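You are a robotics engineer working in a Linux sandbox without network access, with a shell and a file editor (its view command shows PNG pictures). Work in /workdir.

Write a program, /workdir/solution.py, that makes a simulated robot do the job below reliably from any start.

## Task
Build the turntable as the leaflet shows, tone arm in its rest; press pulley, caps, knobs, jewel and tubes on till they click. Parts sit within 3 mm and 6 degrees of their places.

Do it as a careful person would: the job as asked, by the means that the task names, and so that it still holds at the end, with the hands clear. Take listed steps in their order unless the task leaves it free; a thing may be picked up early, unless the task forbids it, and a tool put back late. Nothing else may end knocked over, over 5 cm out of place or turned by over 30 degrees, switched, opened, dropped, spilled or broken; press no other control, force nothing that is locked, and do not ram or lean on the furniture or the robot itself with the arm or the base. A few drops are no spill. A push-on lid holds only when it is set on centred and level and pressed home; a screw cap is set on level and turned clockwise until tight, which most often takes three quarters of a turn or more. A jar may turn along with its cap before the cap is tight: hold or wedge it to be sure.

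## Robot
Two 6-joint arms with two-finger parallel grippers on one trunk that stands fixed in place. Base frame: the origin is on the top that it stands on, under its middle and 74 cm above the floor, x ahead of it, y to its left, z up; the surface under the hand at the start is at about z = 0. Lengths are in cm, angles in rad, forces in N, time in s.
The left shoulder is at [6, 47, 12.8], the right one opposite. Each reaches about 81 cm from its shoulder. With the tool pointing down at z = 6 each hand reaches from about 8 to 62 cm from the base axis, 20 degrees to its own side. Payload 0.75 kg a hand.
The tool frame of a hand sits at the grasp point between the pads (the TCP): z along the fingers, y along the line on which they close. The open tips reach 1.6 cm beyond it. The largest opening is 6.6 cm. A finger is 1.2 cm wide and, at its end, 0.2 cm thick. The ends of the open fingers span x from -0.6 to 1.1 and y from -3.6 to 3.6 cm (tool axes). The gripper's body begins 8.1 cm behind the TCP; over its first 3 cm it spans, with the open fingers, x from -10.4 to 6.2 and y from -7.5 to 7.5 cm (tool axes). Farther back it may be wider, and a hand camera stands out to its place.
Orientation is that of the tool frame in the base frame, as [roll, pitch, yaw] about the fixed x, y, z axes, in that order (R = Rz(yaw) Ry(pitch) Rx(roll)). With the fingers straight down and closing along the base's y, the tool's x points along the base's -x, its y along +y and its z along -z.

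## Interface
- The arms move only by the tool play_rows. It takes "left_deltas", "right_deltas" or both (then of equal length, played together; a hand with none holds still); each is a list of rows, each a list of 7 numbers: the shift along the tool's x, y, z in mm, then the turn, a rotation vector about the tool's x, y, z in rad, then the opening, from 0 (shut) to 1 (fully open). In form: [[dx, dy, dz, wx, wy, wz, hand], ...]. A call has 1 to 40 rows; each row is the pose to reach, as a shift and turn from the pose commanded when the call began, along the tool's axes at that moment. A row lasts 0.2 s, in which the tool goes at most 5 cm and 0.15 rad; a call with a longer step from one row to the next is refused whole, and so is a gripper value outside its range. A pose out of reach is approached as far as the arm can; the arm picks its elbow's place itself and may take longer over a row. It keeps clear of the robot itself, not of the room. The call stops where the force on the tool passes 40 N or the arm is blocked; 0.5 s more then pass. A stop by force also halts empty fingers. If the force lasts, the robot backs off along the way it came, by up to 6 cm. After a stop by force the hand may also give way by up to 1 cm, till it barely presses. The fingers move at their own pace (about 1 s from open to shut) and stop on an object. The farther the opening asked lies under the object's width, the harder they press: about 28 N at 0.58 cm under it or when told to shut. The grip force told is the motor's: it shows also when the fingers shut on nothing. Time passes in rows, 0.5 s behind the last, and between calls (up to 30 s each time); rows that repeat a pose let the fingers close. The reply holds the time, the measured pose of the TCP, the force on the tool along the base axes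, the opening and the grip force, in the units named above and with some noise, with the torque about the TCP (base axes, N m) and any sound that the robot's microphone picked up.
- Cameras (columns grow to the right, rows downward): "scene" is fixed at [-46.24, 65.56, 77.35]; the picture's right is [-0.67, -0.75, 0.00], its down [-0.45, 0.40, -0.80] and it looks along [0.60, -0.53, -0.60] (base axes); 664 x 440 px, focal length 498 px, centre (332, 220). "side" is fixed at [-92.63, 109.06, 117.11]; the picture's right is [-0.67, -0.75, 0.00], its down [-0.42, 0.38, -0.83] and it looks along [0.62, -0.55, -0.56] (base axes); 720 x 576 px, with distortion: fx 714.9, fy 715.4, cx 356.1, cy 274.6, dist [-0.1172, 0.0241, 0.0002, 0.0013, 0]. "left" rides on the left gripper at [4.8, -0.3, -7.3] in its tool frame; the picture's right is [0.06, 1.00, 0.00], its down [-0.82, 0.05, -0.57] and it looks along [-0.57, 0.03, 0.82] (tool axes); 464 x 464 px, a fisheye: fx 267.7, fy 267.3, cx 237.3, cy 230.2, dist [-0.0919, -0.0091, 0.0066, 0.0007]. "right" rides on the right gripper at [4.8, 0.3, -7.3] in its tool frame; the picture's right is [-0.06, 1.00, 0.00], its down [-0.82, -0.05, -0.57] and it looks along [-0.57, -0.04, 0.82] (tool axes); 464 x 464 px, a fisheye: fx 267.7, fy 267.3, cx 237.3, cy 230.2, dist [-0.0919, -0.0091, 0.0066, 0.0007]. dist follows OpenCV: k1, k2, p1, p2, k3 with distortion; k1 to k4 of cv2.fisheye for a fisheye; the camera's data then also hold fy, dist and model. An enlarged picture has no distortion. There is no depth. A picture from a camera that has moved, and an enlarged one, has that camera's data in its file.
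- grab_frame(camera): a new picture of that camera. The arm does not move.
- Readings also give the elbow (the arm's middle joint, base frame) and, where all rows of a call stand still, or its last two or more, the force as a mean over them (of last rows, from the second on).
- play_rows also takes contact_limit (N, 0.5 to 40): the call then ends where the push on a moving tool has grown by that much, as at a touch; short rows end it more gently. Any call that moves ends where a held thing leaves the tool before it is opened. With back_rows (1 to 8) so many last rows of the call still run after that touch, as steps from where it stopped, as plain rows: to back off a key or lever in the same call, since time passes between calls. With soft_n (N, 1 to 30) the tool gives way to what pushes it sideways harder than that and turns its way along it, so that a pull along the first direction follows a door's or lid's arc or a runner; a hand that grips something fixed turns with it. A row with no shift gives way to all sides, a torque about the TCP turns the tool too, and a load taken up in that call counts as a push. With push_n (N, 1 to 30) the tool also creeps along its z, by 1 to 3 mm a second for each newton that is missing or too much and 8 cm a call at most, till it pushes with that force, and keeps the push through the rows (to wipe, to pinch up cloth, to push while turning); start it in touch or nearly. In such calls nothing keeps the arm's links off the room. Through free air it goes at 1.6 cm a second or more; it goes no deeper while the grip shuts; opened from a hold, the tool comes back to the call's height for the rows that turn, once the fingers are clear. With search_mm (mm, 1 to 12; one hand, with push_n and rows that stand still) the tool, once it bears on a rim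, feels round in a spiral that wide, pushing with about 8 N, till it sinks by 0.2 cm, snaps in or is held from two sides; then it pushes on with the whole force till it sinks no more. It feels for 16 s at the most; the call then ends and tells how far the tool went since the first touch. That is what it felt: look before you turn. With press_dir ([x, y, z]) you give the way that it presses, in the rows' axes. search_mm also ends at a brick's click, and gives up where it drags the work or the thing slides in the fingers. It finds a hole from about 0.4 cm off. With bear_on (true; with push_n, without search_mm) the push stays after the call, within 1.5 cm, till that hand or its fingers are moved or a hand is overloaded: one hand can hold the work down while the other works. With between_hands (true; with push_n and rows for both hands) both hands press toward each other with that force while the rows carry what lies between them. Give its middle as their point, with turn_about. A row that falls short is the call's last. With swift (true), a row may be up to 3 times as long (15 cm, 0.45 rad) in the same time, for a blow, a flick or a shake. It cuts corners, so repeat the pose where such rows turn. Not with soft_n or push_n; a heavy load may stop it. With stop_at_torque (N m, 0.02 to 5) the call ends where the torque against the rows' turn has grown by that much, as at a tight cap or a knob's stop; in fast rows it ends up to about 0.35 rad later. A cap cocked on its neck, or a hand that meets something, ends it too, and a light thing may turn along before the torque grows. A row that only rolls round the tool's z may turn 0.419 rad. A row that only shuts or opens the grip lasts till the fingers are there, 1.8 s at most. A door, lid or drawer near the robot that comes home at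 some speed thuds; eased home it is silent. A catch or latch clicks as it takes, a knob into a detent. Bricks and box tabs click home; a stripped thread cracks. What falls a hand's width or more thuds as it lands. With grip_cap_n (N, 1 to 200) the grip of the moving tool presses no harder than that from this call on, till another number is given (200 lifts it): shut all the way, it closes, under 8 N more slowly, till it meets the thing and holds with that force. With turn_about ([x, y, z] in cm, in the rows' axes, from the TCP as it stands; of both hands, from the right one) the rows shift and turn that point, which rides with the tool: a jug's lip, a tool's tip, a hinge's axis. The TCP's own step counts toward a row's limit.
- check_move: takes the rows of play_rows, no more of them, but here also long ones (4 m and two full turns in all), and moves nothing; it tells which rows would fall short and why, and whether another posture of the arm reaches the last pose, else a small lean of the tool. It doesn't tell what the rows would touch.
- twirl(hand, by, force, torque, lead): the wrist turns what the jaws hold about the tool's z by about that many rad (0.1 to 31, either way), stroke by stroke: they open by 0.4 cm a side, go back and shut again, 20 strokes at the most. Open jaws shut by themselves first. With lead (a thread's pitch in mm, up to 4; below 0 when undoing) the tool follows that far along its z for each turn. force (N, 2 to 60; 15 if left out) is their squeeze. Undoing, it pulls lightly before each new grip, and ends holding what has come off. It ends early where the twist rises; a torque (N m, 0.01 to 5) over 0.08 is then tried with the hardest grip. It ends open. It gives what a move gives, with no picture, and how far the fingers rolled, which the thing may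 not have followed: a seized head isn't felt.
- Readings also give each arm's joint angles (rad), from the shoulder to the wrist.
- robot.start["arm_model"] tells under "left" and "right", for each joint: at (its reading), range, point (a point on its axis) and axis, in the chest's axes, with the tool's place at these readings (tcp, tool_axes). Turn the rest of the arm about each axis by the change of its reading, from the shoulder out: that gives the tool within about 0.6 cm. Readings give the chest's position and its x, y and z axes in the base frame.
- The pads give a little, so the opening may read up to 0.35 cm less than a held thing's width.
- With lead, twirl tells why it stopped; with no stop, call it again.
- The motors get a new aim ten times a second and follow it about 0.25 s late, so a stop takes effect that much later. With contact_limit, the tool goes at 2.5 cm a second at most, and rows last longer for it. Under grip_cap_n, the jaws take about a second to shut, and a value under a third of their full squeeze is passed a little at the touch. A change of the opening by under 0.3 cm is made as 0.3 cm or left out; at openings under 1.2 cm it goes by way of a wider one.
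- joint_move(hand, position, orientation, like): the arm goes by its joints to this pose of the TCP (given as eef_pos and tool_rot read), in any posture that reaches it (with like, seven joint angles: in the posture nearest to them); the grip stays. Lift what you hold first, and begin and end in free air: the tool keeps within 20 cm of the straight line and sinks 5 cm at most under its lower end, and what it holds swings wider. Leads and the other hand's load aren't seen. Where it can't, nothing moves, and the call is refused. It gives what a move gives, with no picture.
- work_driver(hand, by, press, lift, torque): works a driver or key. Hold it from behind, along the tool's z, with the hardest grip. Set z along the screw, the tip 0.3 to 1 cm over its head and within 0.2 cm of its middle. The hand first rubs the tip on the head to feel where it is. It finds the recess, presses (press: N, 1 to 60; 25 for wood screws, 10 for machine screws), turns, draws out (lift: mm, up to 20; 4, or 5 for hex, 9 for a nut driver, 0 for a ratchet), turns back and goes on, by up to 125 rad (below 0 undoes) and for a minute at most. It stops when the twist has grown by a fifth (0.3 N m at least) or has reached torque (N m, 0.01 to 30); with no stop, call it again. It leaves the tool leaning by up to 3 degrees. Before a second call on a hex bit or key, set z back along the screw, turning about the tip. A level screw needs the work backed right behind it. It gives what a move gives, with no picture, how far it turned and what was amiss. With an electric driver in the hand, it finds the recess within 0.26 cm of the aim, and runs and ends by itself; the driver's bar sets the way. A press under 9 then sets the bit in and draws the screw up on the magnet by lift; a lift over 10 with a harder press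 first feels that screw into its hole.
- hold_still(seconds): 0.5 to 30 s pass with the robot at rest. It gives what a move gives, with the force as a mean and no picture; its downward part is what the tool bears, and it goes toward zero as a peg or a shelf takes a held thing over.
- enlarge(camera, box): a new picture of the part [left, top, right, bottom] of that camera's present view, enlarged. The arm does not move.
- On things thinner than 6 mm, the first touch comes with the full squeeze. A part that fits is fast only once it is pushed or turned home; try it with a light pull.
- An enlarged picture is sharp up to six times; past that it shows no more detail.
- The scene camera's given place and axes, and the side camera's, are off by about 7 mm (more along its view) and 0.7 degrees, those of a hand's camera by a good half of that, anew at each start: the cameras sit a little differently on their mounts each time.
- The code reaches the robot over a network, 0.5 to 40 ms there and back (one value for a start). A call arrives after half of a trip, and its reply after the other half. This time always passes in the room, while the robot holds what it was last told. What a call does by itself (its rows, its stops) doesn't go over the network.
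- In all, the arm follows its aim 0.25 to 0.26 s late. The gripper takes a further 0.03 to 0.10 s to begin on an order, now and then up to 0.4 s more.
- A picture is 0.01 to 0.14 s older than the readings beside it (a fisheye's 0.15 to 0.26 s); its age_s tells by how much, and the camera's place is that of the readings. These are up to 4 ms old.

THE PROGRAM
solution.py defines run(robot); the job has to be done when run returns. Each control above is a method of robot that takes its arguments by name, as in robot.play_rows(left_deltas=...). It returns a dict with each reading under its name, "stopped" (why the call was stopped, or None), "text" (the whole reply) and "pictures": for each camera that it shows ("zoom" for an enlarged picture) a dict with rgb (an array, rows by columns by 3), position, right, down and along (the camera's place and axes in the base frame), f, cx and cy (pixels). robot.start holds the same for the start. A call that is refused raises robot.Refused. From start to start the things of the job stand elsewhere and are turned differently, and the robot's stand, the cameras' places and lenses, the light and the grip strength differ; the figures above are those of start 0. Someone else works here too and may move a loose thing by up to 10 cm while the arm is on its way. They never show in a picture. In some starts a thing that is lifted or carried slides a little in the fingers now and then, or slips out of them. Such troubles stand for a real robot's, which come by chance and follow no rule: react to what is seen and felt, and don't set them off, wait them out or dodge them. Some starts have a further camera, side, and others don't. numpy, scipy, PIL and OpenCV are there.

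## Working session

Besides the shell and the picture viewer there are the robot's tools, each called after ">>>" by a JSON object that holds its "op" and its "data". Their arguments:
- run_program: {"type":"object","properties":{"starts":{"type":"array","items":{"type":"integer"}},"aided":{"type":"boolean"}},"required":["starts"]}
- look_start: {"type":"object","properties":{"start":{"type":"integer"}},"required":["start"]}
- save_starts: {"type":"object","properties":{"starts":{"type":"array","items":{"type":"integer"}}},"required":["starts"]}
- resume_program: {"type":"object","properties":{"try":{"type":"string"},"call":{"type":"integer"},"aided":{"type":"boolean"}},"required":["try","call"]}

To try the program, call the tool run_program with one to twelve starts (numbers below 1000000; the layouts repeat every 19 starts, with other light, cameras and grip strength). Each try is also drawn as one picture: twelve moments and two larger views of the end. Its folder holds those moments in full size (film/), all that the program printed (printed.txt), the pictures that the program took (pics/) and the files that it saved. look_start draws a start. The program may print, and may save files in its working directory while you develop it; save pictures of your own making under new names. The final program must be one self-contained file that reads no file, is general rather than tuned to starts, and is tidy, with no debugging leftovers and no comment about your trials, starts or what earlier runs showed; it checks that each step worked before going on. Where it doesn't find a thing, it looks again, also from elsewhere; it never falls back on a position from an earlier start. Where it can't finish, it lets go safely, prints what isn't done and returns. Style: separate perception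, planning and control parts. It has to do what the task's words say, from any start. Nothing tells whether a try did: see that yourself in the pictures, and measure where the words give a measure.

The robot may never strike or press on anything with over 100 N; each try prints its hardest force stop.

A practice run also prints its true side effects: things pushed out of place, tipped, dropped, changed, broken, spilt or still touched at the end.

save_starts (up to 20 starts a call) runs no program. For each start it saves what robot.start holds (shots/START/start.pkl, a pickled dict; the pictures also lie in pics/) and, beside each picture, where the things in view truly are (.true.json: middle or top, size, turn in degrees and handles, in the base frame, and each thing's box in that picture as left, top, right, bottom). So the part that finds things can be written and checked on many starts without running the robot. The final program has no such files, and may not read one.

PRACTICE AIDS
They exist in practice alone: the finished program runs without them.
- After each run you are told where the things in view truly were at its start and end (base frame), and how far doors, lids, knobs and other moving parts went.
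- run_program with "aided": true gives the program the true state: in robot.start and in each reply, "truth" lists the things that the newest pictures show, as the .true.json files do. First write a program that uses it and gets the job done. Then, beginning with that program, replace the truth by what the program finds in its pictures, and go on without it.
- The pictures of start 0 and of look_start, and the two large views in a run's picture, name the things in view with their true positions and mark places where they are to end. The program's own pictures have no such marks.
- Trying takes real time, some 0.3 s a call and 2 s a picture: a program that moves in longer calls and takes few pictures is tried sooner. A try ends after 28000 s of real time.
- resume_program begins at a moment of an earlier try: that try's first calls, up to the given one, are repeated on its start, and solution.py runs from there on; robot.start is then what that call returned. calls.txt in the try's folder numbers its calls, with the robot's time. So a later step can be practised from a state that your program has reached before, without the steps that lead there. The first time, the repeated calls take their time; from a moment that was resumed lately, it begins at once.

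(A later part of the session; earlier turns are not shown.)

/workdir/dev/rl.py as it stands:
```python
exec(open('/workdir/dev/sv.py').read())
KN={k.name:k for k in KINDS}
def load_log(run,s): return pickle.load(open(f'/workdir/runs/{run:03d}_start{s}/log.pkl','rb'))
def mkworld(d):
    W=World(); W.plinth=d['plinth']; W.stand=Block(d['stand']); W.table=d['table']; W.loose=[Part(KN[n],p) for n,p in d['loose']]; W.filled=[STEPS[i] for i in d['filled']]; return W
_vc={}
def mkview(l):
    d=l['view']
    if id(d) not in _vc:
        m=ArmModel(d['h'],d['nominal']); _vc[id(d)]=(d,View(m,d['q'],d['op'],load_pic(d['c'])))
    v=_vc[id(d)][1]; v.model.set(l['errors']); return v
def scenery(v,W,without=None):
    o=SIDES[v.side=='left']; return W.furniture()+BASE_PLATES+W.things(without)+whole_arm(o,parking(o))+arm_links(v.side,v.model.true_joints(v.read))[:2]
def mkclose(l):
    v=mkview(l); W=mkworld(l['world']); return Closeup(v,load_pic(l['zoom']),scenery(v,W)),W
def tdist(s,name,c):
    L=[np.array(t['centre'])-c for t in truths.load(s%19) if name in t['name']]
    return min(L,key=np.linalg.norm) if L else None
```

View /workdir/runs/033_start34/film.png

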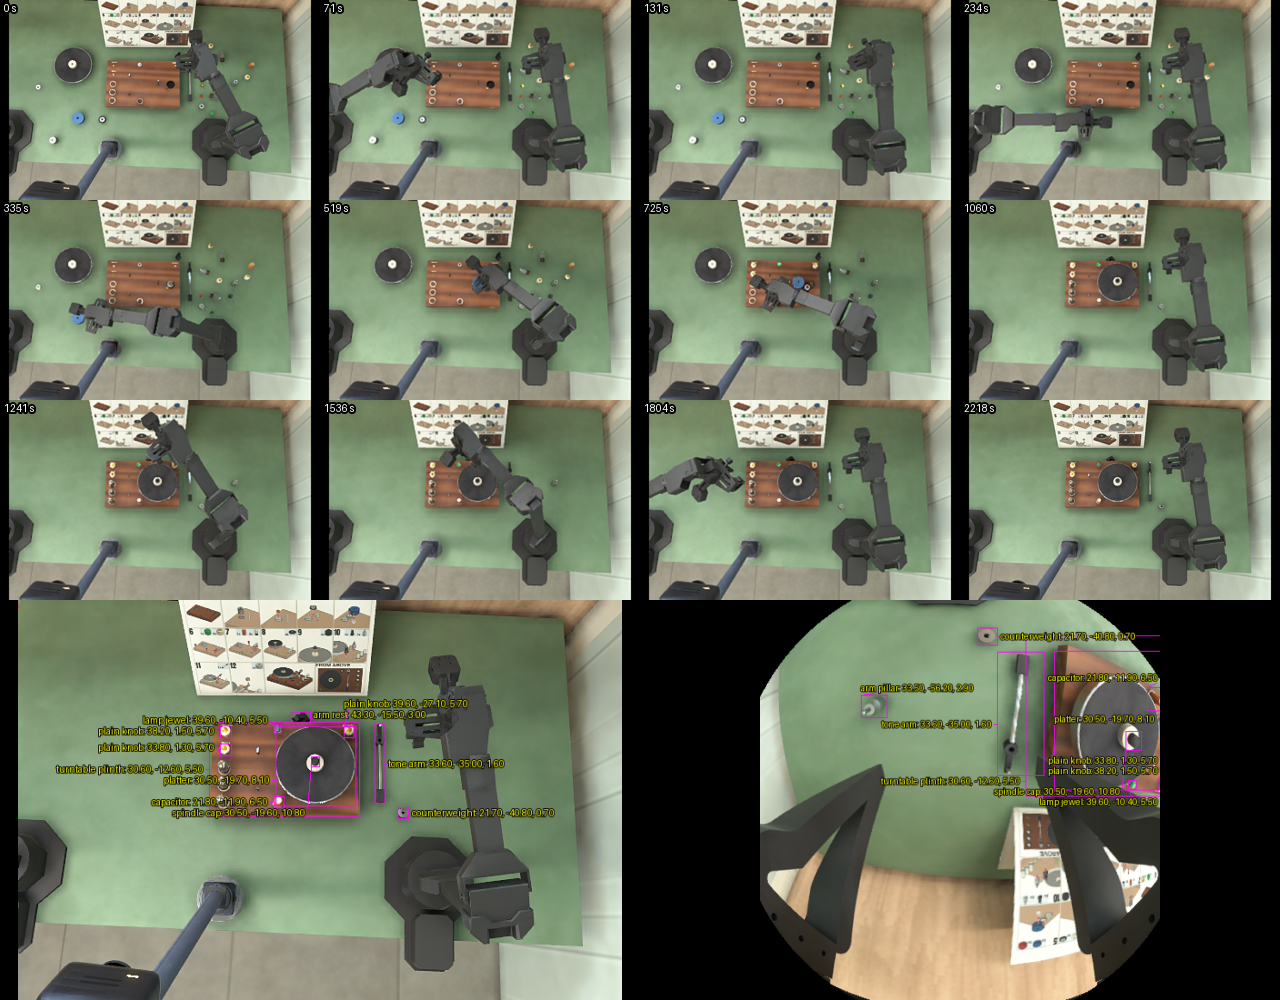

